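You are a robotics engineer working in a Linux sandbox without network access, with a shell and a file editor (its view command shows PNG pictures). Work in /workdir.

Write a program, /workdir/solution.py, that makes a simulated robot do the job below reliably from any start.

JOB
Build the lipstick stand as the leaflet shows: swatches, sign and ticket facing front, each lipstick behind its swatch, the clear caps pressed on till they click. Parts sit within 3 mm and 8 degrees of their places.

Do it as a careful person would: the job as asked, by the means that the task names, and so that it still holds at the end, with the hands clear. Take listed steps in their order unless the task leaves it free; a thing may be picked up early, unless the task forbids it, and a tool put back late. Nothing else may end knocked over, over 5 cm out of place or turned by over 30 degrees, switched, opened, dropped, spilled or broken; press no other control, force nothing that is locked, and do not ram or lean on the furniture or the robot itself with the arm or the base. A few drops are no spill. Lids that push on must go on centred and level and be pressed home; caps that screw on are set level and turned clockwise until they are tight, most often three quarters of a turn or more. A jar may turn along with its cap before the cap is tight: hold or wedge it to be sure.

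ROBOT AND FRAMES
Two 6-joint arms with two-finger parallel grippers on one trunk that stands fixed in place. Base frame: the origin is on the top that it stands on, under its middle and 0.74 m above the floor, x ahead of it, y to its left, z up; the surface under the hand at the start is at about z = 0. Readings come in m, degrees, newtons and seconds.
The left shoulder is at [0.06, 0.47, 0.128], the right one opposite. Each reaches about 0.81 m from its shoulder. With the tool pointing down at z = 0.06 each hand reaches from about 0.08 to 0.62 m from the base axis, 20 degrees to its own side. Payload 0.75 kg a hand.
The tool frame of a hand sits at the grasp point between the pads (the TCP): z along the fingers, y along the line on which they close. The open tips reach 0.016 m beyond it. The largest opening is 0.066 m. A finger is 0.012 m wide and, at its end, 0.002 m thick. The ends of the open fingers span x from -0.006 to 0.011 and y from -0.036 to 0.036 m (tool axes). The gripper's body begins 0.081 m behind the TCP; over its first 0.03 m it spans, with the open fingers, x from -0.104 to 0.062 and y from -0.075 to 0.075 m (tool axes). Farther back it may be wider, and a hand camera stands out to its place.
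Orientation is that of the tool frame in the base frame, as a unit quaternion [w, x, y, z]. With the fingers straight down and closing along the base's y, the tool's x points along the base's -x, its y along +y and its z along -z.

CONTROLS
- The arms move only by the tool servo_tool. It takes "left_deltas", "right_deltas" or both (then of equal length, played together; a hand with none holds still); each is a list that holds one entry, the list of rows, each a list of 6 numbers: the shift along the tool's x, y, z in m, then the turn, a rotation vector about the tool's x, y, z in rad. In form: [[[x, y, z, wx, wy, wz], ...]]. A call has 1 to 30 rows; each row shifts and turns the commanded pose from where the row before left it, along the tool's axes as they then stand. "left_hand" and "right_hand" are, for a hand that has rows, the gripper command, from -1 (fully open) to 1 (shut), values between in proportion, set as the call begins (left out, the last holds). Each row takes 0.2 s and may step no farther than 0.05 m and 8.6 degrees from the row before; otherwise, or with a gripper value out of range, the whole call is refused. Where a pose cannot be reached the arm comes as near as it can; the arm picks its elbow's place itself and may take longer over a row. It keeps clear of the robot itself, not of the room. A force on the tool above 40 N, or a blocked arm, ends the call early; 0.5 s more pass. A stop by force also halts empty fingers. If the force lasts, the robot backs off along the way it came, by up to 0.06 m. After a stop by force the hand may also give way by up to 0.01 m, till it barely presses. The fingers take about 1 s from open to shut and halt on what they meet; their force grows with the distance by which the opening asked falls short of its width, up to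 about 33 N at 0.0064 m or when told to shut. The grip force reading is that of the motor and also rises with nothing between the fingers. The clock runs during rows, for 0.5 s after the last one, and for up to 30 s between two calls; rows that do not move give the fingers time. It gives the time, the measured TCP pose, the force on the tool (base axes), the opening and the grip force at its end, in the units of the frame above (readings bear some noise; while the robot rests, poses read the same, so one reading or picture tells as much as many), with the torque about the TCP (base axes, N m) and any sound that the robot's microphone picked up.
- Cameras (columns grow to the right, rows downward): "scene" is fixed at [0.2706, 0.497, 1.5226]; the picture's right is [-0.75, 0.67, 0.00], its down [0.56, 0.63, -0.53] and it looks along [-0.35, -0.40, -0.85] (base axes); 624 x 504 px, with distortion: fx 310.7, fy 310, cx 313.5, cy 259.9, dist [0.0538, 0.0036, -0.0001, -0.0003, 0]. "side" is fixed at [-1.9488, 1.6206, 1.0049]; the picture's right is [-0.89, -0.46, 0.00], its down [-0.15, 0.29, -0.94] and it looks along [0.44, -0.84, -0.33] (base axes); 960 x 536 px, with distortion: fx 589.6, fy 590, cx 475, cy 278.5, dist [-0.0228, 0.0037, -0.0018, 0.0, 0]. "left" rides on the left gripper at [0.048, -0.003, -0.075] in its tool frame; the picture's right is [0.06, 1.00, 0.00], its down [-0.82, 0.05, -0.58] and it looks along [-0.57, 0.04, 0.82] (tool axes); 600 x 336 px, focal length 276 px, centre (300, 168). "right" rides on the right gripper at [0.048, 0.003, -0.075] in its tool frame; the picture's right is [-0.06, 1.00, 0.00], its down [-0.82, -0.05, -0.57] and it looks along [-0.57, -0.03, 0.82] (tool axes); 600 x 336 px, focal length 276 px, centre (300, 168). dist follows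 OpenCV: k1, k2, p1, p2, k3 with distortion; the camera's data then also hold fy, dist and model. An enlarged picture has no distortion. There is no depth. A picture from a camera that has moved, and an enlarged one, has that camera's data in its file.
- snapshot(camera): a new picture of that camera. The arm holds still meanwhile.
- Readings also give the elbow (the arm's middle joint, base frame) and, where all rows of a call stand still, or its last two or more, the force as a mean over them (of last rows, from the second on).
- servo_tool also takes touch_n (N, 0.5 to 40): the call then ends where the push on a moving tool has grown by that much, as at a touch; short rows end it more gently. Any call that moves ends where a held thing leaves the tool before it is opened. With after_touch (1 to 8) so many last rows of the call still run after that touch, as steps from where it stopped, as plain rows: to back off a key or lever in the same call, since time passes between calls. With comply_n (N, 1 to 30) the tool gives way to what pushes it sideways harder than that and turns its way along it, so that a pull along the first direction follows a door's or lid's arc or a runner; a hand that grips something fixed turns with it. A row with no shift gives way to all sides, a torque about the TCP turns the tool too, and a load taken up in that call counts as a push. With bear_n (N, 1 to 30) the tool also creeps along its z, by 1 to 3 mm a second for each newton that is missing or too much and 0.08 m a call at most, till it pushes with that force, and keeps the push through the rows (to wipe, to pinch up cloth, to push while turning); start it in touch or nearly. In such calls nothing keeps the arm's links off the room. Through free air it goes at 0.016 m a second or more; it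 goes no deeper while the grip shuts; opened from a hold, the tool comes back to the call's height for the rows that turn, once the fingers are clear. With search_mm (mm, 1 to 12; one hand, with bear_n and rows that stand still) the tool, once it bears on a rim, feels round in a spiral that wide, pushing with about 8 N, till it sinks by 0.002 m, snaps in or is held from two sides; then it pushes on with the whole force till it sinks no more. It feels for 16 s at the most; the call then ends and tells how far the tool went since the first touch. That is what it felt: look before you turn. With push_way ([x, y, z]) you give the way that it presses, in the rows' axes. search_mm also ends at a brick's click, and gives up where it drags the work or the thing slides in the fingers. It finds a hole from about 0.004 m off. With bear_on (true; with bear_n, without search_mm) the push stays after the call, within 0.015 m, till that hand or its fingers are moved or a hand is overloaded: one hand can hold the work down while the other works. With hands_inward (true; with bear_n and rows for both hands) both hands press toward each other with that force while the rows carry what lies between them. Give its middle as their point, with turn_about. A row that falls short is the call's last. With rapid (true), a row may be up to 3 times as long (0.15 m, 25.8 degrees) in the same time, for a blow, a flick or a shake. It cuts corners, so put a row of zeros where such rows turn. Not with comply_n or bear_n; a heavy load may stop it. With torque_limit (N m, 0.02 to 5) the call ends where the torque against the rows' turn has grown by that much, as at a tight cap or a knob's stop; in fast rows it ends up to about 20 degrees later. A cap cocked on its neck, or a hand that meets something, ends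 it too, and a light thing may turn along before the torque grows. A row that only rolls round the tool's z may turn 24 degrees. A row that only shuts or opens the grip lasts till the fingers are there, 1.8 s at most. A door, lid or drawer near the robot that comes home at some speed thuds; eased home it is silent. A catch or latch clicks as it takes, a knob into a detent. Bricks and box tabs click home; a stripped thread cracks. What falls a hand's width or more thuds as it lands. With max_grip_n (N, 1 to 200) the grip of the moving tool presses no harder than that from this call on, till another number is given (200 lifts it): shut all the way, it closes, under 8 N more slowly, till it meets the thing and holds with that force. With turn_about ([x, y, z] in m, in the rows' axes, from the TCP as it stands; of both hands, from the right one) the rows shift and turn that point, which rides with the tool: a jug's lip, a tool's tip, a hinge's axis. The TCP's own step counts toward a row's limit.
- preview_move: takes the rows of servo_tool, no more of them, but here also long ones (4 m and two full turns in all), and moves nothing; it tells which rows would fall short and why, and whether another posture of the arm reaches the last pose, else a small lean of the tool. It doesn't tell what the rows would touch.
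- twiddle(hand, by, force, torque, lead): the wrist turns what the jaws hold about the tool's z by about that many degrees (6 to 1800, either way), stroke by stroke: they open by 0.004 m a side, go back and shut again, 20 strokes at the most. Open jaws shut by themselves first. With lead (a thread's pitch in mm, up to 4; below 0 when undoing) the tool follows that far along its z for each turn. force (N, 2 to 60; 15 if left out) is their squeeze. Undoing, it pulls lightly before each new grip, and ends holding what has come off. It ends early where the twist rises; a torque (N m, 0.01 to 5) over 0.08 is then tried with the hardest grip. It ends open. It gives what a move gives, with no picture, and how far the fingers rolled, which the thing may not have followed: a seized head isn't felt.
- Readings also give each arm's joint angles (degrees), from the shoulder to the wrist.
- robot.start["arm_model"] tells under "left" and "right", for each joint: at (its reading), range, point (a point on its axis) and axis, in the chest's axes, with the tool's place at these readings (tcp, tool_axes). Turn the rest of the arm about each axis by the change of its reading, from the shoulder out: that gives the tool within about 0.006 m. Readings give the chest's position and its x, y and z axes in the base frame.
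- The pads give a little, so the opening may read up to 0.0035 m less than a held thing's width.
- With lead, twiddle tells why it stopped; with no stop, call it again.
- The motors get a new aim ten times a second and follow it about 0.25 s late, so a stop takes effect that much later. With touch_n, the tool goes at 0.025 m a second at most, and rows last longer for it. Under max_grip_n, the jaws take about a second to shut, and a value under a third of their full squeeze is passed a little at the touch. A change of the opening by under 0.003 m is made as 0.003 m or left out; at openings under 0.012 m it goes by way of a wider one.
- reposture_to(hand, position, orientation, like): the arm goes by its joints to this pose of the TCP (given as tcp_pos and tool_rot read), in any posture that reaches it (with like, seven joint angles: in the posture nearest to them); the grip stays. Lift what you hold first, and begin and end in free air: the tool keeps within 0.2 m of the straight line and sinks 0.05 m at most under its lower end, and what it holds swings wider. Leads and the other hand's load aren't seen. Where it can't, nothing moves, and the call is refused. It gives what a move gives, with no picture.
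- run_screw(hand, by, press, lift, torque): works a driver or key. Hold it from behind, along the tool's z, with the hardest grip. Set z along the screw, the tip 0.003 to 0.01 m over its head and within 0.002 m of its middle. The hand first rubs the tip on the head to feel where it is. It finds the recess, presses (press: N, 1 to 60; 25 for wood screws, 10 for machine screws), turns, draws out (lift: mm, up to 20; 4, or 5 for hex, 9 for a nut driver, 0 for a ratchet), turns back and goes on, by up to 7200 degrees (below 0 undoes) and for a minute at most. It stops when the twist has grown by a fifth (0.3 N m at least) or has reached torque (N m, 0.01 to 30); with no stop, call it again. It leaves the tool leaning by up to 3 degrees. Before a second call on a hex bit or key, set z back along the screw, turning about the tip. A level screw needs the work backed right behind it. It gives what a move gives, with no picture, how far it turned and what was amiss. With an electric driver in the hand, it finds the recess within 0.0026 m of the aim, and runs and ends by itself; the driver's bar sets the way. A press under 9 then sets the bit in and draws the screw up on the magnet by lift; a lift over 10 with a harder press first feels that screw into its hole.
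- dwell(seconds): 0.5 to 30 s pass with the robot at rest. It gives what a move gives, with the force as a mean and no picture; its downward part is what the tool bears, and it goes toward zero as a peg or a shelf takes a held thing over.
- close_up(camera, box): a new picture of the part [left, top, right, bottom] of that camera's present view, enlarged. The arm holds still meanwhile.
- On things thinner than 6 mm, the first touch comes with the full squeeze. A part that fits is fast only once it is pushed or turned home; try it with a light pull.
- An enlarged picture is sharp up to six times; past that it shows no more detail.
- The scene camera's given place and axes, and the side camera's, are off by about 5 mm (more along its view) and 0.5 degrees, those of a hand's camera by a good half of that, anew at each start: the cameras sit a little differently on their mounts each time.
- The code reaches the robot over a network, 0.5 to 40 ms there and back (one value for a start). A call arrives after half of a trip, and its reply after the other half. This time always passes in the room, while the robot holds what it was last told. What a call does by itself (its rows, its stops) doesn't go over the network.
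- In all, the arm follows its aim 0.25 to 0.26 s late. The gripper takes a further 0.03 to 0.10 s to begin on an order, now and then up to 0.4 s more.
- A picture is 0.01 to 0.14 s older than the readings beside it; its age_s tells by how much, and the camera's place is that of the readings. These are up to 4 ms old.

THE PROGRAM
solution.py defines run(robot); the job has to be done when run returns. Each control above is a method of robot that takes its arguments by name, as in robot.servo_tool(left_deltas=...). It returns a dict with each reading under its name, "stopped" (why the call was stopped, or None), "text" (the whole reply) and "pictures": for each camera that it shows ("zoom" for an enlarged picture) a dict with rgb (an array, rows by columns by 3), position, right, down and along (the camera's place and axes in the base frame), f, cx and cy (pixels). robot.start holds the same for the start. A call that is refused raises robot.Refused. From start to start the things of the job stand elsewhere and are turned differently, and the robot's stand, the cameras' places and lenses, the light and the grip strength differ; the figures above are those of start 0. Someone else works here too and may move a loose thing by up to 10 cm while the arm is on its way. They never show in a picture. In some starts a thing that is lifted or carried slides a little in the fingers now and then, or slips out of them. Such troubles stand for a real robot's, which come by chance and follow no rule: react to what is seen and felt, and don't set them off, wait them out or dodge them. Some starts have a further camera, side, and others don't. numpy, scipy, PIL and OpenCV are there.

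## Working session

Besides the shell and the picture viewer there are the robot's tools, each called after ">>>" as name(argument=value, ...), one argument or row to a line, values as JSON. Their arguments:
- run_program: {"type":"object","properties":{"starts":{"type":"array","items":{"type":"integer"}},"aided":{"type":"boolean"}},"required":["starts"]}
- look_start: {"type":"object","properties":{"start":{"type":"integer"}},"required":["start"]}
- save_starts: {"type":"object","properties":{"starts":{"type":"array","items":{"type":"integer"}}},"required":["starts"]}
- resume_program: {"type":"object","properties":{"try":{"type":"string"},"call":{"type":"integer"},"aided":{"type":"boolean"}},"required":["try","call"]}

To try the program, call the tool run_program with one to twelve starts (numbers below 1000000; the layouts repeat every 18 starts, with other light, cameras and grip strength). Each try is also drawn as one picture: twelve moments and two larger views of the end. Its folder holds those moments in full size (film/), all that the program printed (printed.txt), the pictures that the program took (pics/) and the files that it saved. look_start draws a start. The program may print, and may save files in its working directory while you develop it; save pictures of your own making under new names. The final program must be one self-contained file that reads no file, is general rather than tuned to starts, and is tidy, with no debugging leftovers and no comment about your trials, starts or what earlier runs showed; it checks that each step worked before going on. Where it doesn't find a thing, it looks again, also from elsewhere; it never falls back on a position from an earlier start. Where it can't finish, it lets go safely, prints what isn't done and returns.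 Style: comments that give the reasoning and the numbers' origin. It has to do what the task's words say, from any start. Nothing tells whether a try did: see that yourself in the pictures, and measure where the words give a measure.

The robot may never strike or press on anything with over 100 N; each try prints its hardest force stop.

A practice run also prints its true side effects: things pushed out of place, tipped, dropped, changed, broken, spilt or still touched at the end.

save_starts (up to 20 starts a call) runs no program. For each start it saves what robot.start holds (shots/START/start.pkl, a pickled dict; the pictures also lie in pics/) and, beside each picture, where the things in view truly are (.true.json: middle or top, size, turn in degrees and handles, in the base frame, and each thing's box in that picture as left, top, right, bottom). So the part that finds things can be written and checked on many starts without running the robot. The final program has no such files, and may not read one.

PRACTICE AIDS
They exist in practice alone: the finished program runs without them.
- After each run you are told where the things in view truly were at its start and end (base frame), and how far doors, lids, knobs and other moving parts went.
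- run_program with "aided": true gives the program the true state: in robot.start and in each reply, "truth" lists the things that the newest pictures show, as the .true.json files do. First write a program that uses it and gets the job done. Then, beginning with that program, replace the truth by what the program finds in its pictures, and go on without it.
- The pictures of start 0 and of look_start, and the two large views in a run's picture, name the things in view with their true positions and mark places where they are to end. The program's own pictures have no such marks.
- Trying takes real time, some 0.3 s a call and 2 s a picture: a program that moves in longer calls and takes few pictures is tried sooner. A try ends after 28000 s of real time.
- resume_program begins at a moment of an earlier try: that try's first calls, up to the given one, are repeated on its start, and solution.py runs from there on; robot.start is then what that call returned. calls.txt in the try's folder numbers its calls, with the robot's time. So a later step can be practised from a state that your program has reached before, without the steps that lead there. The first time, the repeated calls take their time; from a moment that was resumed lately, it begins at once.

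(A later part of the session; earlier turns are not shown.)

```bash
cd /workdir && cat src/d_motion.py
```

```text
# ----------------------------------------------------------------------------------------------
# Moving the arms
# ----------------------------------------------------------------------------------------------
class Stuck(Exception):
    """A step can't be done in the way that was tried."""


FULLY_OPEN = 0.066
# On its way a hand keeps this far from everything, since it trails its aim by up to a centimetre,
# and this high over the table, where somebody may have moved a lipstick (68 mm).
MARGIN, HEADROOM = 18 * MM, 80 * MM
LEVER = np.radians([0.5, 0.5, 0.4, 0.15, 0.22, 0.12])  # about how far a degree of each joint moves the hand
FOREARM_SHAPE = Shape().cylinder(36, -35, 300)
UPPER_ARM_SHAPE = Shape().cylinder(42, 0, 325).box((0, 90), (-35, 35), (270, 330))
PARK = {"left": pose((0.30, 0.45, 0.27), DOWN), "right": pose((0.33, -0.45, 0.29), DOWN)}


class Arm(Tool):
    """Takes a tool to true poses. A joint stops short of its aim by a sag under gravity and by a
    play that friction leaves toward the side it came from; both are learnt as it moves."""
    SAG, PLAY = np.array([0, 1.0, 0.55, 0, 0, 0]), np.array([0.18, 0.8, 0.55, 0.2, 0.25, 0.2])
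    LEAST_STEP = np.array([0.02, 0.02, 0.03, 0.05, 0.05, 0.1])

    def __init__(self, cell, hand):
        super().__init__(cell.filter, hand, cell.robot.start)
        self.cell, self.held, self.side = cell, None, np.zeros(6)
        self.lag = np.c_[-self.SAG, self.PLAY]
        self.lag_doubt = np.array([np.diag([0.3, 0.3 * play]) ** 2 for play in self.PLAY])
        self.lose_track()

    @property
    def other(self):
        return next(arm for arm in self.cell.arms if arm is not self)

    # -- clearance -----------------------------------------------------------------------------
    def solids(self):
        Rs, points, _ = links(self.stand.local, self.true_joints())
        return [(self, hand_shape(self.width), self.pose()), (self, FOREARM_SHAPE, pose(points[2], Rs[2])),
                (self, UPPER_ARM_SHAPE, pose(points[1], Rs[1]))]

    def clearance(self, Q, width=None, load=None, ignore=()):
        """For a stack of postures: the gap to everything else, and the height over the table.
        The load is given by points in the tool frame; left out, it is the held part."""
        if load is None:
            load = place(self.held.local, self.held.shape.skin) if self.held else np.zeros((0, 3))
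        Rs, joints, tcp = links(self.stand.local, self.true_joints(Q))
        fine = np.vstack([finger_points(self.width if width is None else width), load])
        forearm = [joints[2] + Rs[2][..., 2] * along for along in np.linspace(0, FOREARM, 9)]
        upper_arm = [joints[1] + Rs[1][..., 2] * along for along in (0.22, 0.26, UPPER_ARM)]
        points = np.concatenate([place(pose(tcp, Rs[5]), np.vstack([fine, HAND_BALLS[:, :3]])),
                                 np.stack(forearm + upper_arm, 1)], 1)
        radii = np.r_[np.zeros(len(fine)), HAND_BALLS[:, 3] + 4 * MM, [0.038] * 9, [0.027] * 3]
        gaps = np.full(points.shape[:2], 0.05)
        for _, shape, M in self.cell.solids(self, self.held or self, *ignore):
            local, (low, high) = place(inv(M), points), shape.bounds
            near = np.maximum(low - local, local - high).max(-1) < gaps + radii
            gaps[near] = np.minimum(gaps[near], shape.distance(local[near]) - (near * radii)[near])
        return gaps.min(1), (points[..., 2] - radii).min(1)

    def route(self, goal):
        """The shortest free chain of straight joint moves over a few sampled postures, or None.
        The margins shrink toward the two ends to what these have themselves."""
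        ends = np.array([self.q, goal])
        tools, (end_gaps, end_heights) = self.pose(ends), self.clearance(ends)
        least_room = min(joint_room(ends).min(), 0) - 1

        def free(Q):
            M = self.pose(Q)[:, None]
            away = (norm((M - tools)[..., :3, 3] * [1, 1, 0.3], axis=-1)
                    + 0.05 * norm((M - tools)[..., :3, :3], axis=(-1, -2)))
            gaps, heights = self.clearance(Q)
            return ((gaps >= np.minimum(MARGIN, (end_gaps - 2 * MM + 0.3 * away).min(1)))
                    & (heights >= np.minimum(HEADROOM, (end_heights - 2 * MM + 0.6 * away).min(1)))
                    & (joint_room(Q) > least_room))

        steps = np.array([0.02, 0.04, 0.07, 0.11, 0.16, 0.22])
        backed = [M @ pose(-np.outer(steps[:4], UP)) for M in tools]
        lifted = self.joints_for(np.vstack([*backed, *(raised(M, steps) for M in tools)]))
        drawn = (np.linspace(*lifted[[-8, -2]], 120)
                 + self.cell.rng.standard_normal((120, 6)) * [20, 14, 18, 20, 20, 30])
        nodes = np.vstack([ends, lifted[free(lifted)], drawn[free(drawn)][:40]])
        costs = norm((nodes[:, None] - nodes) * LEVER, axis=-1) + 0.03
        tested = set()
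        while len(tested) < 250:
            before = dijkstra(costs, indices=0, return_predecessors=True)[1]
            if before[1] < 0:
                break
            chain = [1]
            while chain[0]:
                chain.insert(0, before[chain[0]])
            for a, b in zip(chain, chain[1:]):
                if (a, b) not in tested:
                    tested.add((a, b))
                    if not free(np.linspace(nodes[a], nodes[b], int(costs[a, b] / 0.01))).all():
                        costs[a, b] = costs[b, a] = 0
                        break
            else:
                return nodes[chain]
        return None

    # -- commands ------------------------------------------------------------------------------
    def lose_track(self):
        """Rows count from the robot's own aim, which isn't told at the start or after a stop."""
        self.command, self.tracked = forward(SHOULDER[self.hand], self.q + self.lag[:, 0]), False
        self.lag_doubt[:, 0, 0] += self.PLAY ** 2

    def regain_track(self):
        """Sets the aim outright, a little over where the hand is."""
        self.command = raised(forward(SHOULDER[self.hand], self.q + self.lag[:, 0]), 5 * MM)
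        quaternion = np.roll(Rotation.from_matrix(self.command[:3, :3]).as_quat(), 1)
        self.cell.call("reposture_to", hand=self.hand, position=self.command[:3, 3].tolist(),
                       orientation=quaternion.tolist(), like=self.cell.reply[self.hand + "_joint angles"])
        self.lag_doubt[:, 0, 0] += self.PLAY ** 2
        self.tracked = True

    def aim(self):
        return inverse(SHOULDER[self.hand], self.command)

    def play_aims(self, aims, **options):
        """Sends the joints' aims as rows, none over 45 mm or 8 degrees (the limits are 50 and 8.6)."""
        rows = []
        for aim in aims:
            target = forward(SHOULDER[self.hand], aim)
            step = step_of(inv(self.command) @ target)
            count = int(max(norm(step[:3]) / 0.045, np.degrees(norm(step[3:])) / 8)) + 1
            for left in range(count, 0, -1):
                row = step_of(inv(self.command) @ target) / left
                rows.append(row.tolist())
                self.command = self.command @ nudge(row)
        for k in range(0, len(rows), 30):
            reply = self.cell.call("servo_tool", **{self.hand + "_deltas": [rows[k:k + 30]]}, **options)
            if reply["stopped"]:
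                self.lose_track()
                raise Stuck(f"the {self.hand} arm was stopped: {reply['stopped']}")

    def follow(self, postures, free=True):
        """Goes through postures, aiming each joint beyond them by its lag. Only a move through
        free air teaches anything about that lag."""
        start, q, aims = self.q, self.q, [self.aim()]
        for posture in postures:
            moving = np.abs(posture - q) > self.LEAST_STEP
            self.side, q = np.where(moving, np.sign(posture - q), self.side), np.where(moving, posture, q)
            aims.append(np.where(moving, q + self.lag[:, 0] + self.side * self.lag[:, 1], aims[-1]))
        self.play_aims(aims[1:])
        # The sag changes with the posture, by about a degree over a hundred.
        self.lag_doubt[:, 0, 0] += (0.02 + 0.3 * norm((q - start) * LEVER) * (0.5 + self.SAG)) ** 2
        if free:
            self.learn_lag(q != start)

    def learn_lag(self, moved):
        h = np.c_[np.ones(6), self.side]
        Ph = np.einsum("jab,jb->ja", self.lag_doubt, h)
        gain = Ph * (moved / ((Ph * h).sum(1) + 0.06 ** 2))[:, None]
        self.lag = self.lag + gain * (self.aim() - self.q - (self.lag * h).sum(1))[:, None]
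        self.lag_doubt = self.lag_doubt - gain[:, :, None] * Ph[:, None]

    def travel(self, goal):
        """Goes to a posture round all that is known, the other arm making way if it has to."""
        if not self.tracked and min(self.clearance(self.q[None])) > 0.03:
            self.regain_track()
        chain = self.route(goal)
        if chain is None and not self.other.held:
            self.other.park()
            chain = self.route(goal)
        if chain is None:
            raise Stuck(f"the {self.hand} arm finds no free way")
        self.follow_chain(chain)

    def travel_to_any(self, goals):
        """Goes to the first of those postures that has a free way; False if none of the first few has."""
        chain = next((chain for chain in map(self.route, goals[:6]) if chain is not None), None)
        if chain is not None:
            self.follow_chain(chain)
        return chain is not None

    def follow_chain(self, chain):
        postures = []
        for a, b in zip(chain, chain[1:]):  # each leg eases in and out, so that no corner is cut
            count = int(norm((b - a) * LEVER) / 0.022) + 2
            postures += [a + (b - a) * (1 - np.cos(np.pi * k / count)) / 2 for k in range(1, count + 1)]
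        self.follow(postures)

    def park(self):
        goal = self.joints_for(PARK[self.hand])
        if np.abs(goal - self.q).max() > 5:
            self.travel(goal)

    def claim(self, tools):
        """Sends the other arm away if it is in the way of those poses."""
        Q = self.joints_for(np.array(tools))
        if self.clearance(Q, ignore=[None, *self.cell.parts])[0].min() < MARGIN:
            self.other.park()

    def slide(self, M, free=True, pace=8 * MM):
        """Goes to a true pose in a straight line, at that pace for each row."""
        start = self.pose()
        step = step_of(inv(start) @ M)
        count = int(max(norm(step[:3]), 0.15 * norm(step[3:])) / pace) + 1
        self.follow([self.joints_for(start @ nudge(step * k / count)) for k in range(1, count + 1)], free)

    def miss(self, M, points):
        """How far points that ride with the tool are from where that pose would have them."""
        return place(self.pose(), points) - place(M, points)

    def settle(self, M, points, tolerance, tries=5):
        """Corrects till those points are within the tolerance sideways, and twice that in height."""
        for _ in range(tries):
            if (norm(self.miss(M, points) * [1, 1, 0.5], axis=1) < tolerance).all():
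                break
            self.follow([self.joints_for(M)])

    def grip(self, width, **options):
        """Opens to that width, or shuts; the command runs from 1 (shut) to -1 (fully open)."""
        command = 1 - 2 * min(width, FULLY_OPEN) / FULLY_OPEN
        self.cell.call("servo_tool", **{self.hand + "_deltas": [[[0.0] * 6] * 4], self.hand + "_hand": command},
                       **options)

    def viewpoints(self, centres, distances, elevations, count=1500):
        """Random free postures that have one of the centres in the picture's half without fingers."""
        draw = functools.partial(self.cell.rng.uniform, size=count)
        level = np.array([[0.0, 0, 1], [1, 0, 0], [0, 1, 0]])  # looking along x; the picture is upside down
        R = turn(2, draw(0, 360)) @ turn(1, draw(*elevations)) @ level @ turn(2, draw(-25, 25))
        eyes = self.cell.rng.choice(np.atleast_2d(centres), count) - R[..., 2] * draw(*distances)[:, None]
        tools = pose(eyes, R @ turn(0, draw(-20, -8))) @ inv(self.camera.local)
        Q = self.joints_for(tools)
        Q = Q[joint_room(Q) > 4][:300]
        gaps, heights = self.clearance(Q)
        return Q[(gaps > MARGIN + 4 * MM) & (heights > HEADROOM)]
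```

```bash
cd /workdir && cat src/e_cell.py src/g_job.py
```

```text
# ----------------------------------------------------------------------------------------------
# The work cell: both arms, the parts and what stands around them
# ----------------------------------------------------------------------------------------------
def fixtures():
    """What never moves, roomily: the walls ahead and to the right, the two arms' feet, the mast
    that leans back between them, and the shop's things to the left of the work."""
    foot = Shape().cylinder(110, 0, 30).cylinder(75, 0, 180)
    return [(None, Shape().box((690, 900), (-900, 900), (0, 900)), pose()),
            (None, Shape().box((-900, 900), (-900, -575), (0, 900)), pose()),
            (None, Shape().box((170, 700), (440, 900), (0, 70)).box((440, 700), (460, 900), (0, 280)), pose()),
            (None, Shape().cylinder(62, 0, 125), pose()),
            (None, Shape().cylinder(40, 0, 700), pose((0, 0, 0.08), turn(1, -12))),
            *((None, foot, pose((*SHOULDER[hand][:2, 3], 0))) for hand in HANDS)]


LEAFLET = Shape().box((0, 60), (-480, 50), (0, 335))  # from its foot up; it leans back by over 30 degrees
UNEXPLORED = Shape().box((0, 600), (-560, 440), (0, 135))  # no part stands higher than the racked panels


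class Cell:
    def __init__(self, robot):
        self.robot, self.rng = robot, np.random.default_rng(0)
        self.reply = {key: value for key, value in robot.start.items() if key != "pictures"}
        self.filter, self.parts, self.fixtures = Filter(), [], fixtures()
        self.leaflet_foot, self.explored = 0.44, False
        self.arms = [Arm(self, hand) for hand in HANDS]

    def call(self, control, **arguments):
        reply = getattr(self.robot, control)(**arguments)
        if "left_tcp_pos" in reply:
            self.reply = {key: value for key, value in reply.items() if key != "pictures"}
            for arm in self.arms:
                arm.note(tool_reading(reply, arm.hand))
                arm.width = reply[arm.hand + "_width"]
        return reply

    def part_solids(self):
        return [(part, part.shape, part.pose()) for part in self.parts]

    def solids(self, *without):
        """All that an arm has to keep off, but for what those owners have."""
        solids = self.fixtures + [(None, LEAFLET, pose((self.leaflet_foot, 0, 0), turn(1, 30)))]
        if not self.explored:
            solids = solids + [(None, UNEXPLORED, pose())]
        solids += self.part_solids() + [s for arm in self.arms if arm not in without for s in arm.solids()]
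        return [s for s in solids if s[0] not in without]

    def picture(self, arm, points=None, wander=0.0):
        """A picture of that hand's camera. Given points, it is enlarged to them, but only so far
        that what may lie off by the wander stays within the reach of an EdgeFit."""
        wide, box = Picture(arm.lens, arm), None
        if points is not None:
            pixels = np.clip(wide.project(points), 0, wide.size)
            blur = wide.f * wander / norm(points - wide.pose()[:3, 3], axis=1).min()
            share = max(((np.ptp(pixels, axis=0) + 16 + 6 * blur) / wide.size).max(), blur / 14, 1 / 4)
            if share < 0.85:
                half = share * wide.size / 2
                middle = np.clip((pixels.min(0) + pixels.max(0)) / 2, half, wide.size - half)
                box = np.rint(np.r_[middle - half, middle + half]).astype(int).tolist()
        reply = self.call("close_up", camera=arm.hand, box=box) if box else self.call("snapshot", camera=arm.hand)
        data = reply["pictures"]["zoom" if box else arm.hand]
        arm.note(camera_reading(data) @ inv(arm.mount))
        return Picture(data, arm, arm.other.solids())

    def fit(self, picture, frame, least=0.5):
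        fit = EdgeFit(picture, frame, self.part_solids())
        fit.passed = fit.run(least)
        if frame is picture.tool:
            picture.mask_fingers()
        return fit

    def track(self, picture, part, sigma, about=None):
        """Fits a part that has most likely stayed, but may have moved by some times sigma. Since
        a part that slid along its edges still fits in part, the wider guesses are always tried."""
        before, results = self.filter.save(), []
        for scale, handicap in ((0, 0), (1, 0.07), (3, 0.14)):
            self.filter.restore(before)
            part.loosen(scale * sigma, about)
            fit = self.fit(picture, part, 0.5 + handicap)
            results.append((fit.support - handicap if fit.passed else -scale, fit, self.filter.save()))
            if not fit.seen or fit.passed and fit.support > 0.9:
                break
        _, fit, after = max(results, key=lambda result: result[0])
        self.filter.restore(after if fit.passed else before)
        return fit

    def examine(self, arm, parts, points):
        """Fits those parts, in that order, to one picture of the points; returns the fits."""
        wander = max(doubt(self.filter.between(part, arm.camera), points) for part in parts)
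        picture = self.picture(arm, points, wander + MM)
        return [self.track(picture, part, *self.freedom(part)) for part in parts]

    def freedom(self, part):
        """How a part can move unseen: about the fingertips that hold it, or over what it stands on."""
        if part.parent in self.arms:
            return spread((2, 0.5, 2), (1, 4, 1.5)), part.parent.pose() @ pose(PINCH)
        return spread((2, 2, 0), (0, 0, 1.5)) if part.parent is None else spread(1, 1.5), None

    def promise(self, arm, Q, part, focus):
        """The information on a part's pose that each posture's picture of the focus would give."""
        cameras, wide = arm.pose(Q) @ arm.camera.local, Picture(arm.lens, arm)
        M, edges, eyes = part.pose(), part.shape.edges[::2], cameras[:, None, :3, 3]
        points, facing, crease = part.shape.seen_from(place(inv(M), eyes), edges)
        points, centre = place(M, points), focus.mean(0)
        seen = facing & wide.shows(wide.project(points, cameras))
        seen &= norm(points - centre, axis=-1) < norm(focus - centre, axis=1).max() + 15 * MM
        seen &= in_sight(eyes, points, edges, part, self.part_solids() + arm.other.solids())
        across = unit(np.cross(points - eyes, edges[:, TANGENT] @ M[:3, :3].T))
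        J = np.concatenate([across, np.cross(points, across)], -1)
        numbers = edges[:, NUMBER].astype(int)
        error = (0.15 * MM + 0.3 * norm(points - eyes, axis=-1) / (2 * wide.f)) * np.where(crease, 4, 1)
        return np.einsum("nk,nki,nkj->nij", seen / error ** 2 / (np.bincount(numbers)[numbers] + 2), J, J)

    def best_views(self, arm, part, against, points, focus, tried):
        """The postures whose pictures would best tell how a part's points stand against another
        frame. Directions that were tried count less, as their errors would only be repeated."""
        centre = focus.mean(0)
        extent = norm(focus - centre, axis=1).max()
        Q = arm.viewpoints(centre, (0.11 + 0.6 * extent, 0.2 + 1.2 * extent), (12, 70))
        Q = Q[:120]
        if not len(Q):
            return Q
        A = twists(pose(centre))
        loose, arm_alone = (inv(A * spread(*s) ** 2 @ A.T) for s in ((20, 10), (0.7, 0.25)))
        host = self.promise(arm, Q, against, focus) if isinstance(against, Part) else 0
        view = inv(self.promise(arm, Q, part, focus) + loose) + inv(host + arm_alone)
        known = self.filter.between(part, against) + A * spread(0.3, 0.2) ** 2 @ A.T
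        cost = np.log(doubt(inv(inv(known) + inv(view)), points)) + 0.25 * norm((Q - arm.q) * LEVER, axis=1)
        sights = unit((arm.pose(Q) @ arm.camera.local)[:, :3, 3] - centre)
        for eye in tried:
            cost += 0.5 * np.exp(-(norm(sights - unit(eye - centre), axis=1) / 0.5) ** 2)
        return Q[np.argsort(cost)]

# ----------------------------------------------------------------------------------------------
# How each kind of part is held and seated
# ----------------------------------------------------------------------------------------------
class Grip:
    """A way to hold a part: the pinched point, the heading of the hand (0 closes along the part's
    y, with the camera toward -x) and a tilt about the closing line that lowers the camera's side."""

    def __init__(self, point, yaw, tilt, width, cost):
        self.tool = pose(np.array(point) * MM, turn(2, yaw) @ turn(1, -tilt) @ DOWN) @ pose(-PINCH)
        self.width, self.cost = width * MM, cost


def grips(points, yaws, tilts, width, best_tilt=0, cost=0.0):
    return [Grip(point, yaw, tilt, width, cost + abs(tilt - best_tilt) / 60 + 0.1 * k)
            for k, point in enumerate(points) for yaw in yaws for tilt in tilts]


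class Kind:
    """In millimetres: tips are the points that enter the seat first, depth is how far they go in,
    play how far they may be off, and clear how high the part has to be to pass over its host."""

    def __init__(self, grips_, tips, depth, play, clear=None, round_=False, squeeze=200):
        self.grips, self.tips, self.squeeze = grips_, np.array(tips, float) * MM, squeeze
        self.depth, self.play, self.clear = depth * MM, play * MM, (clear or depth) * MM
        self.spins = pose(R=turn(2, np.arange(0, 360, 15) if round_ else np.zeros(1)))


STEEP = range(-45, 46, 15)
KINDS = {
    PANEL: Kind(grips([(0, 42, 101)], (0, 180), STEEP, 26)
                + grips([(0, 49, 101)], (90, -90), STEEP, 6, cost=0.2), [(0, -40, -14), (0, 40, -14)], 14, 0.45),
    BAR: Kind(grips([(0, 0, 10)], (0, 180), range(-30, 31, 10), 38), [(-PANEL_X, 0, 0), (PANEL_X, 0, 0)], 14.5, 0.85),
    SIGN: Kind(grips([(0, 0, 75)], (0, 180), STEEP, 3), [(-PANEL_X, 0, 0), (PANEL_X, 0, 0)], 20, 0.7),
    LIPSTICK: Kind(grips([(0, 0, 24)], (0,), (10, 20, 30, 40, 50), 20, 30), [(0, 0, 0)], 16 - HOLE_FLOOR, 1.0,
                   round_=True),
    CAP: Kind(grips([(0, 0, 30)], (0,), (0, 10, 20, 30, 40), 21, 20), [(0, 0, 0)], 48 - COLLAR, 0.5, 68 - COLLAR,
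              round_=True),
    TICKET: Kind(grips([(0, 0, 31)], (0, 180), STEEP, 3), [(-35, 0, 0), (35, 0, 0)], 10, 0.7),
    CUP: Kind(grips([(0, 0, 31)], (0,), (0, 10, 20, 30, 40), 35.6, 20), [(0, 0, 0)], 5, 1.0, round_=True),
}


class Seat:
    """Where a part belongs: at a point of one host, or between the same points of two."""

    def __init__(self, hosts, point, depth):
        self.hosts, self.point, self.depth = hosts, np.array(point) * MM, depth

    def pose(self):
        mouths = [place(host.pose(), self.point + self.depth * UP) for host in self.hosts]
        across = mouths[1] - mouths[0] if len(mouths) == 2 else self.hosts[0].pose()[:3, 0]
        return pose(np.mean(mouths, 0) - self.depth * UP, turn(2, np.degrees(np.arctan2(across[1], across[0]))))

    def error(self, part):
        """Sideways offset, height and lean (degrees) of a part's tips against the seat."""
        M, tips = inv(self.pose()) @ part.pose(), KINDS[part.shape].tips
        off = place(M, tips) - tips
        return norm(off[:, :2], axis=1).max(), off[:, 2].max(), lean(M)


# ----------------------------------------------------------------------------------------------
# Taking a part and seating it
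# ----------------------------------------------------------------------------------------------
LOOK_BACK = 60 * MM  # this far back along the fingers, the camera sees the whole part above their tips
OPEN_TO_TAKE, OPEN_TO_LEAVE = 18 * MM, 10 * MM


def backed(M, distance):
    return M @ pose(-distance * UP)


class Builder(Cell):
    # -- choosing a grip -----------------------------------------------------------------------
    def ease(self, arm, tools, lift, width, ignore):
        """How easily each of a stack of poses is entered along the fingers and left upward."""
        ways = np.stack([tools, backed(tools, 25 * MM), backed(tools, LOOK_BACK), raised(tools, lift)], 1)
        Q = arm.joints_for(ways)
        room, score = joint_room(Q).min(1), np.full(len(tools), -np.inf)
        near = np.flatnonzero(room > 0)
        if len(near):
            gaps, heights = arm.clearance(Q[near, :3].reshape(-1, 6), width, np.zeros((0, 3)), [arm.other, *ignore])
            gap = np.where(heights > 0, gaps, 0).reshape(-1, 3).min(1)
            fine = 1.5 * np.tanh(room[near] / 15) + 1.5 * np.tanh(gap / (7 * MM)) - np.abs(Q[near, 0, 3]) / 200
            score[near] = np.where(gap > 1.5 * MM, fine, -np.inf)
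        return score

    def choose(self, part, seat, arms):
        """The arm, the grip and the part's spin that are easiest both where it is and at its seat."""
        kind, best = KINDS[part.shape], (-np.inf, None)
        for arm, grip in itertools.product(arms, kind.grips):
            put = self.ease(arm, seat.pose() @ kind.spins @ grip.tool, kind.clear + 15 * MM,
                            grip.width + OPEN_TO_LEAVE, [part]).max()
            if put > -np.inf:
                take = self.ease(arm, part.pose() @ kind.spins @ grip.tool, 35 * MM, grip.width + OPEN_TO_TAKE, [])
                if take.max() + put - grip.cost > best[0]:
                    best = (take.max() + put - grip.cost, (arm, grip, kind.spins[take.argmax()]))
        if best[1] is None:
            raise Stuck(f"no hand can take the {part.name} to its place")
        return best[1]

    # -- taking --------------------------------------------------------------------------------
    def confirm(self, arm, part):
        """Measures a part with that hand's camera; raises Stuck if it isn't where it was."""
        if not self.examine(arm, [part], place(part.pose(), part.shape.corners))[0].passed:
            raise Stuck(f"the {part.name} isn't where it was")

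    def take(self, part, seat):
        arm, grip, spin = self.choose(part, seat, self.arms)
        kind, tips = KINDS[part.shape], PINCH + np.outer((-0.5, 0.5), (0, grip.width, 0))
        part.hand_to(part.parent, spin)

        def tool():
            return part.pose() @ grip.tool

        arm.claim([tool(), backed(tool(), LOOK_BACK), raised(tool(), 35 * MM)])
        arm.grip(grip.width + OPEN_TO_TAKE)
        arm.travel(arm.joints_for(backed(tool(), LOOK_BACK)))
        self.confirm(arm, part)
        arm.slide(backed(tool(), 20 * MM))
        arm.settle(backed(tool(), 20 * MM), tips, 1.5 * MM)
        arm.slide(backed(tool(), 3 * MM))
        self.examine(arm, [part], place(part.pose(), part.shape.corners))
        arm.slide(tool())
        arm.settle(tool(), tips, 0.7 * MM)
        arm.grip(0, max_grip_n=kind.squeeze)
        if not -4.5 * MM < arm.width - grip.width < 2 * MM:
            raise Stuck(f"the fingers missed the {part.name}")
        part.hand_to(arm)
        part.loosen(spread((0.7, 1, 0.7), 1.2), arm.pose() @ pose(PINCH))
        arm.held, arm.grip_used, part.sunk = part, grip, -1.0
        arm.slide(raised(arm.pose(), 35 * MM), free=False)
        return arm

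    # -- seating -------------------------------------------------------------------------------
    def align(self, arm, seat, tried):
        """Looks from the holding hand, then from the other, till part and seat are known against
        each other to a share of their play."""
        part, kind = arm.held, KINDS[arm.held.shape]
        self.examine(arm, [*seat.hosts, part], place(part.pose(), part.shape.corners))
        for _ in range(4):
            tips = place(part.pose(), kind.tips)
            ends = np.split(tips, len(seat.hosts))
            doubts = [doubt(self.filter.between(part, host), end) for host, end in zip(seat.hosts, ends)]
            if max(doubts) < 0.1 * MM + 0.25 * kind.play:
                break
            host, end = seat.hosts[np.argmax(doubts)], ends[np.argmax(doubts)]
            focus = np.vstack([end + 35 * MM * UP, end - 20 * MM * UP])
            focus = np.vstack([focus + step for step in 20 * MM * np.vstack([np.eye(3)[:2], -np.eye(3)[:2]])])
            if not arm.other.travel_to_any(self.best_views(arm.other, part, host, end, focus, tried)):
                break
            tried.append(arm.other.camera.pose()[:3, 3])
            self.examine(arm.other, [host, part], focus)

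    def put(self, arm, seat):
        part, kind, grip = arm.held, KINDS[arm.held.shape], arm.grip_used
        scores = self.ease(arm, seat.pose() @ kind.spins @ inv(part.local), kind.clear + 15 * MM,
                           grip.width + OPEN_TO_LEAVE, [part])
        spin = kind.spins[scores.argmax()]

        def tool(height):
            return raised(seat.pose(), height) @ spin @ inv(part.local)

        def lower(height, tolerance):
            arm.slide(tool(height))
            arm.settle(tool(height), place(part.local, kind.tips), tolerance)

        if arm.other.width < FULLY_OPEN - 3 * MM:
            arm.other.grip(FULLY_OPEN)
        front = pose(-12 * MM * seat.pose()[:3, 1] * (part.shape is BAR))
        arm.claim([tool(0), tool(kind.clear + 20 * MM)])
        arm.travel(arm.joints_for(front @ tool(kind.clear + 20 * MM)))
        tried = []
        arm.slide(front @ tool(kind.clear + 9 * MM))
        for _ in range(4):
            self.align(arm, seat, tried)
            arm.claim([tool(0), backed(tool(0), LOOK_BACK)])
            lower(kind.clear + 7 * MM, 0.8 * MM)
            lower(kind.depth + 2.5 * MM, 0.5 * kind.play)
            arm.slide(tool(kind.depth - 4 * MM), free=False, pace=2.5 * MM)
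            if seat.error(part)[1] < kind.depth - 2 * MM:
                arm.slide(tool(-2 * MM), free=False, pace=2.5 * MM)
                break
            arm.slide(tool(kind.clear + 9 * MM), free=False)
            part.loosen(self.freedom(part)[0] / 3, self.freedom(part)[1])
        else:
            raise Stuck(f"the {part.name} doesn't go into its place")
        part.hand_to(self.plinth)
        part.loosen(spread(0.7, 1))
        arm.held = None
        arm.grip(grip.width + OPEN_TO_LEAVE)
        arm.slide(backed(arm.pose(), LOOK_BACK))
        self.examine(arm, [*seat.hosts, part], place(part.pose(), part.shape.corners))

    def install(self, part, hosts, point):
        seat = Seat(hosts, point, KINDS[part.shape].depth)
        self.put(self.take(part, seat), seat)

    def named(self, word):
        return [part for part in self.parts if word in part.name]

    def steps(self):
        plinth = self.plinth
        panels = sorted(self.named("panel"), key=lambda part: part.name)
        yield panels[1], [plinth], (PANEL_X, PANEL_Y, PLINTH_TOP)
        yield panels[0], [plinth], (-PANEL_X, PANEL_Y, PLINTH_TOP)
        pale, dark = self.named("pale")[0], self.named("dark")[0]
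        yield pale, panels, LOW_STEP
        yield dark, panels, HIGH_STEP
        yield self.named("sign")[0], panels, NOTCH
        for bar, names in ((dark, ("red", "purple", "brown")), (pale, ("beige", "pink", "orange"))):
            for k, name in enumerate(names):
                yield self.named(name)[0], [bar], ((k - 1) * HOLE_PITCH, 0, HOLE_FLOOR)
        yield self.named("ticket")[0], [plinth], (0, TICKET_Y, PLINTH_TOP - 10)
        yield self.named("white")[0], [plinth], (-CUP_X, CUP_Y, PLINTH_TOP - 5)
        yield self.named("grey")[0], [plinth], (CUP_X, CUP_Y, PLINTH_TOP - 5)
```

```bash
cd /workdir && cat build.py devwrap.py x1.py x2.py dev.py mo.py tools.py a3.py; nproc; free -g
```

```text
"""build.py final | build.py X.py [VAR=value ...]  -> solution.py"""
import sys,glob
src='\n'.join(open(f).read().rstrip('\n')+'\n\n' for f in sorted(glob.glob('/workdir/src/*.py'))).rstrip('\n')+'\n'
if sys.argv[1]!='final':
    src+='\n'+open('/workdir/devwrap.py').read()+'\n'+open(sys.argv[1]).read()+'\n'+'\n'.join(sys.argv[2:])+'\n'
compile(src,'solution.py','exec')
open('/workdir/solution.py','w').write(src)
# ---------------- development wrapper ----------------
import pickle, time, os, traceback, sys
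np.set_printoptions(suppress=True, linewidth=200, precision=2)
class D: n=0; log=[]; pics=0; t0=time.time(); cell=None; cur=None
def say(*a):
    s=' '.join(str(x) for x in a); D.log.append(f'[{D.n}] {s}')
def loud(*a):
    say(*a); print(f'[{D.n}]',*a)
def flush():
    if D.cur is not None:
        pic,fits,n=D.cur; D.cur=None
        im=(255*(pic.rgb/255)**.75).astype('u1')[:,:,::-1].copy()
        c,_=cv2.findContours(pic.fingers,cv2.RETR_LIST,cv2.CHAIN_APPROX_NONE);cv2.drawContours(im,c,-1,(255,128,0),1)
        for name,(u,ag,ol,ok,sup) in fits.items():
            for p,a,o in zip(u,ag,ol):
                if abs(p).max()<5000: cv2.circle(im,(int(p[0]),int(p[1])),1 if o else 0,((0,255,0) if ok else (0,255,255)) if a else (0,0,255),-1)
        im=im[::-1,::-1].copy()
        cv2.putText(im,f'{n} {pic.tool.hand} '+' '.join(f'{k[:12]}:{v[4]:.2f}' for k,v in fits.items()),(3,14),0,.45,(255,255,0),1)
        cv2.imwrite(f'o{n:04d}.jpg',im,[1,88])
def wrap(cls,name):
    def deco(f):
        old=getattr(cls,name)
        setattr(cls,name,lambda self,*a,**k:f(old,self,*a,**k))
    return deco
@wrap(Cell,'call')
def _(old,self,control,**k):
    flush()
    r=old(self,control,**k); D.n+=1
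    if r.get('stopped'): loud('STOP',r['stopped'])
    for l in r.get('text','').split('\n'):
        if any(w in l for w in('sound','heard','click','thud','microphone')): loud('SOUND',l)
    if 'truth' in r: D.truth=r['truth']
    return r
@wrap(Cell,'picture')
def _(old,self,arm,*a,**k):
    p=old(self,arm,*a,**k); D.cur=(p,{},D.n); D.pics+=1
    if SAVE_PICS:
        rgb=p.rgb; p.rgb=rgb.astype('u1'); dump((self,p),f'p{D.n:04d}.pkl'); p.rgb=rgb
    return p
def record(pic,fit,name):
    if D.cur is not None and D.cur[0] is pic and fit.seen:
        u=pic.project(place(fit.frame.pose(),fit.samples[:,POINT]))
        D.cur[1][name]=(u,getattr(fit,'agrees',np.zeros(len(u),bool)),fit.outline,fit.passed,fit.support)
@wrap(Cell,'fit')
def _(old,self,pic,frame,*a,**k):
    f=old(self,pic,frame,*a,**k); record(pic,f,getattr(frame,'name','fingers'))
    if not getattr(D,'tracking',0) and f.seen: say('  fit',getattr(frame,'name','fingers'),f.passed,f'{f.support:.2f} n={f.outline.sum()} z={norm(f.z):.1f}')
    return f
def mmdeg(s): return s*([1000]*3+[57.3]*3)
@wrap(Cell,'track')
def _(old,self,pic,part,*a,**k):
    M=inv(pic.pose())@part.pose(); D.tracking=1
    f=old(self,pic,part,*a,**k); record(pic,f,part.name); D.tracking=0
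    say('  track',pic.tool.hand,f'f={pic.f:.0f}',part.name,f.passed,f'{f.support:.2f} n={f.outline.sum()} z={norm(f.z):.1f}',mmdeg(step_of(inv(M)@inv(pic.pose())@part.pose())))
    return f
@wrap(Arm,'follow')
def _(old,self,postures,*a,**k):
    old(self,postures,*a,**k)
    e=mmdeg(step_of(inv(pose(self.pose(postures[-1])[:3,3]))@pose(self.pose()[:3,3])))[:3]
    say(sys._getframe(2).f_code.co_name,self.hand,len(postures),'dq',self.q-postures[-1],'mm',e,'F',self.cell.reply[self.hand+'_contact_force'],f'w={self.width*1000:.1f}')
D.lags=[]
@wrap(Arm,'learn_lag')
def _(old,self,moved):
    D.lags.append((self.hand,self.aim(),self.q,self.side,moved,self.held is not None,D.n)); old(self,moved)
@wrap(Cell,'best_views')
def _(old,self,arm,part,host,pts,*a):
    t=time.time(); Q=old(self,arm,part,host,pts,*a); say('best_views',len(Q),f'doubt {doubt(self.filter.between(part,host),pts)*1000:.2f} t={time.time()-t:.1f}'); return Q
@wrap(Arm,'route')
def _(old,self,goal):
    t=time.time(); r=old(self,goal)
    if r is None or time.time()-t>1.5: say('route',self.hand,r is not None,f't={time.time()-t:.1f}',np.array(self.clearance(np.array([self.q,goal])))[:,:].ravel()*1000)
    return r
@wrap(Arm,'grip')
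def _(old,self,w,**k):
    old(self,w,**k); say('grip',self.hand,f'{w*1000:.1f} -> {self.width*1000:.1f}',self.cell.reply[self.hand+'_grip_force'])
@wrap(Seat,'error')
def _(old,self,part):
    e=old(self,part); say('seat error',part.name,f'{e[0]*1000:.2f} {e[1]*1000:.2f} {e[2]:.1f}'); return e
@wrap(Builder,'choose')
def _(old,self,part,*a,**k):
    t=time.time(); r=old(self,part,*a,**k)
    say('choose',part.name,r[0].hand,'toolz',r[1].tool[:3,2],'toolx',r[1].tool[:3,0],f'w={r[1].width*1000:.0f} spin {heading(r[2]):.0f} t={time.time()-t:.1f}'); return r
NAMED={k:v for k,v in list(globals().items()) if isinstance(v,(Shape,type)) and getattr(v,'__module__',None)==__name__}
IDS={id(v):k for k,v in NAMED.items()}
class Pk(pickle.Pickler):
    def persistent_id(self,o): return 'robot' if o is getattr(D,'robot',0) else IDS.get(id(o))
class Un(pickle.Unpickler):
    def persistent_load(self,k): return getattr(D,'robot',None) if k=='robot' else NAMED[k]
def dump(o,f):
    with open(f,'wb') as h: Pk(h).dump(o)
def load(f): return Un(open(f,'rb')).load()
def save_state(cell,tag): dump((cell,tag,D.n),f'state_{D.n:04d}.pkl')
def finish():
    flush(); pickle.dump(D.lags,open('lags.pkl','wb')); open('log.txt','w').write('\n'.join(D.log)+'\n'); print('calls',D.n,'pics',D.pics,f'{time.time()-D.t0:.0f}s')
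SAVE_PICS=False; RESUME=None; LAST=99; FIRST=0
SH_=dict(plinth=PLINTH,panel=PANEL,bar=BAR,sign=SIGN,cup=CUP,lipstick=LIPSTICK,ticket=TICKET)
def layout(robot):
    import json,glob
    me=robot.start['truth']
    for s in range(18):
        th={}
        for f in sorted(glob.glob(f'/workdir/shots/{s}/pics/*.true.json')):
            for t in json.load(open(f))['things']: th[(t['name'],tuple(t['centre']))]=t
        if sum((t['name'],tuple(t['centre'])) in th for t in me)>=len(me)*.7: return list(th.values())
def setup(robot):
    c=Builder(robot); T=layout(robot)
    pan=sorted([t for t in T if 'panel' in t['name']],key=lambda t:t['centre'][1])
    if not any('ticket' in t['name'] for t in T): T.append(dict(name='price ticket',centre=[pan[1]['centre'][0]-.005,pan[1]['centre'][1]+.08,0],foot_top_z=[.008],yaw=-90))
    for t in T:
        k=t['name'].split()[-1]
        if k not in SH_: continue
        rack=k in('panel','sign','ticket')
        p=Part(c.filter,t['name']+(str(pan.index(t)) if k=='panel' else ''),SH_[k],pose([*t['centre'][:2],t['foot_top_z'][0]+.014*(k=='panel')],turn(2,t['yaw'])),spread((1,1,.5),(2,1,1)) if rack else spread((1,1,.05),(.02,.02,1)),.018 if rack else -1)
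        c.parts.append(p)
        if k=='plinth': c.plinth=p
    c.leaflet_foot=c.named('dark')[0].pose()[0,3]+.04; c.explored=True
    for arm in c.arms: arm.regain_track()
    for arm in c.arms: arm.park()
    for arm in c.arms:
        arm.grip(.024); c.fit(c.picture(arm),arm,.4); c.fit(c.picture(arm,place(arm.pose(),finger_shape(arm.width).edges[:,POINT])),arm,.4)
        arm.grip(FULLY_OPEN); c.fit(c.picture(arm),arm,.4)
        tried=[]; P=c.plinth; pts=place(P.pose(),PLINTH.corners)
        for k in range(3):
            Q=arm.viewpoints(pts.mean(0),(.27,.36),(35,80)); Q=Q[arm.clearance(Q)[0]>.04]
            eyes=(arm.pose(Q)@arm.camera.local)[:,:3,3]
            i=np.argmax(np.min([norm((Q-q)/[1,1,1,2,1,3],axis=1) for q in tried],0)) if tried else 0
            arm.travel(Q[i]); tried.append(Q[i]); pic=c.picture(arm)
            for p in [P]+[p for p in c.parts if p is not P]: c.fit(pic,p)
        say(arm.hand,arm.errors[:6],mmdeg(step_of(inv(SHOULDER[arm.hand])@arm.stand.local)),mmdeg(step_of(inv(arm.mount)@arm.camera.local)),arm.lag.T)
        arm.park()
    return c
def run(robot):
    D.robot=robot
    try:
        if RESUME: c,k0,D.n=load(RESUME)
        else: c=setup(robot); k0=FIRST
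        for k,step in enumerate(c.steps()):
            if k<k0 or k>LAST: continue
            save_state(c,k); loud('STEP',k,step[0].name)
            c.install(*step)
            seat=Seat(step[1],step[2],KINDS[step[0].shape].depth); loud('done',np.array(seat.error(step[0]))*[1000,1000,1])
        save_state(c,LAST+1)
    except Exception: print(traceback.format_exc()[-900:])
    finish()
def run(robot):
    D.robot=robot; c=Builder(robot); c.explored=True
    arm=c.arms[1]; arm.regain_track(); out=[]
    q0=np.array([25,12,70,-12,85,10.]); arm.travel(q0)
    rng=np.random.default_rng(1); bias=np.array([0,-.9,-.2,0,0,0]); S=np.array([.6,1.6,1.3,1.1,1.1,1.1])
    def go(tag,aims):
        q=arm.q; a0=arm.aim(); arm.play_aims(aims); out.append((tag,a0,aims[-1],q,arm.q,c.reply['right_joint angles'],c.reply['right_contact_force']))
    for k in range(120):
        go('1',[arm.q+bias+S*rng.uniform(-1,1,6)*(1 if k%3 else 2)+.1*(q0-arm.q)])
    for k in range(45):
        a0=arm.aim(); a=arm.q+bias+2*S*rng.uniform(-1,1,6)+.1*(q0-arm.q)
        go('4',[a0+(a-a0)*(i+1)/4 for i in range(4)])
    for k in range(25):
        a=arm.q+bias+.3*rng.uniform(-1,1,6)+.2*(q0-arm.q); K=np.array([.5,-1.5,-1.2,1,1,1])
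        go('kick',[a+K,a+K,a])
    for k in range(25):
        a=arm.q+bias+.3*rng.uniform(-1,1,6)+.2*(q0-arm.q); K=np.array([.5,-1.5,-1.2,1,1,1])
        go('ring',[a+K,a-.8*K,a+.6*K,a-.4*K,a])
    pickle.dump(out,open('out.pkl','wb'))
    finish()
import sys,glob,json
__name__='<run_path>'
exec('\n'.join(open(f).read() for f in sorted(glob.glob('/workdir/src/*.py')))+open('/workdir/devwrap.py').read())
from tools import truth,q2R
from mont import mont
import sys,glob
from mont import mont
d=sorted(glob.glob(f'/workdir/runs/{int(sys.argv[1].split("_")[0]):03d}_start'+(sys.argv[1].split('_')[1] if '_' in sys.argv[1] else '*')))[0]
fs=[]
for a in sys.argv[2:]:
    lo,hi=(a.split('-')+[a])[:2]
    fs+=[f for f in sorted(glob.glob(d+'/o*.jpg')) if int(lo)<=int(f[-8:-4])<=int(hi)]
import cv2
mont([cv2.imread(f) for f in fs],'/workdir/tmp/m.png',2 if len(fs)<=4 else 3,scale=1 if len(fs)<=4 else .85)
import json,glob,pickle,numpy as np
def truth(s):
    th={}
    for f in sorted(glob.glob(f'/workdir/shots/{s}/pics/*.true.json')):
        for t in json.load(open(f))['things']:
            th[(t['name'],tuple(t['centre']))]=t
    return list(th.values())
from kin import *
import cv2
def campose(p): 
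    R=np.array([p['right'],p['down'],p['along']]).T; u,_,v=np.linalg.svd(R); return T(u@v,p['position'])
def proj(p,C,X):
    Y=(np.asarray(X)-C[:3,3])@C[:3,:3]; return np.c_[p['f']*Y[:,0]/Y[:,2]+p['cx'],p['f']*Y[:,1]/Y[:,2]+p['cy']]
def boxedges(t):
    s=np.array(t['size'])/2; R=Rz(t['yaw']); c=np.array(t['centre']); E=[]
    for a in range(3):
        b,d=[k for k in range(3) if k!=a]
        for i in(-1,1):
            for j in(-1,1):
                v=np.zeros((2,3));v[:,a]=[-1,1];v[:,b]=i;v[:,d]=j;E.append((v*s)@R.T+c)
    return E
from dev import *
import sys
o=pickle.load(open(sorted(glob.glob('runs/*/out.pkl'))[-1],'rb'))
W=250;im=np.full((W*4,W*6,3),255,'u1')
for r,tag in enumerate(('1','4','kick','ring')):
    X=np.array([e[2]-e[3] for e in o if e[0]==tag]);Y=np.array([e[2]-e[4] for e in o if e[0]==tag])
    if tag in('kick','ring'): print(tag,Y.mean(0),Y.std(0),np.diff(Y,axis=0).std(0)/1.41)
    for j in range(6):
        S=[1.3,3.4,2.8,2.4,2.4,2.4][j];b=[0,-.9,-.2,0,0,0][j]
        f=lambda x,y:(int(j*W+W/2+(x-b)/S*W/2),int(r*W+W/2-(y-b)/S*W))
        for g in np.arange(-3,3.1,.5):
            if abs(g)<S: cv2.line(im,f(g+b,b-S/2),f(g+b,b+S/2),(225,)*3)
            if abs(g)<S/2: cv2.line(im,f(b-S,g+b),f(b+S,g+b),(225,)*3)
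        cv2.rectangle(im,(j*W,r*W),(j*W+W,r*W+W),(0,0,0))
        for k,(x,y) in enumerate(zip(X[:,j],Y[:,j])): cv2.circle(im,f(x,y),2,(255-int(255*k/len(X)),0,int(255*k/len(X))),-1)
cv2.imwrite('tmp/m.png',im)
2
               total        used        free      shared  buff/cache   available
Mem:               3           0           3           0           0           3
Swap:              0           0           0
```

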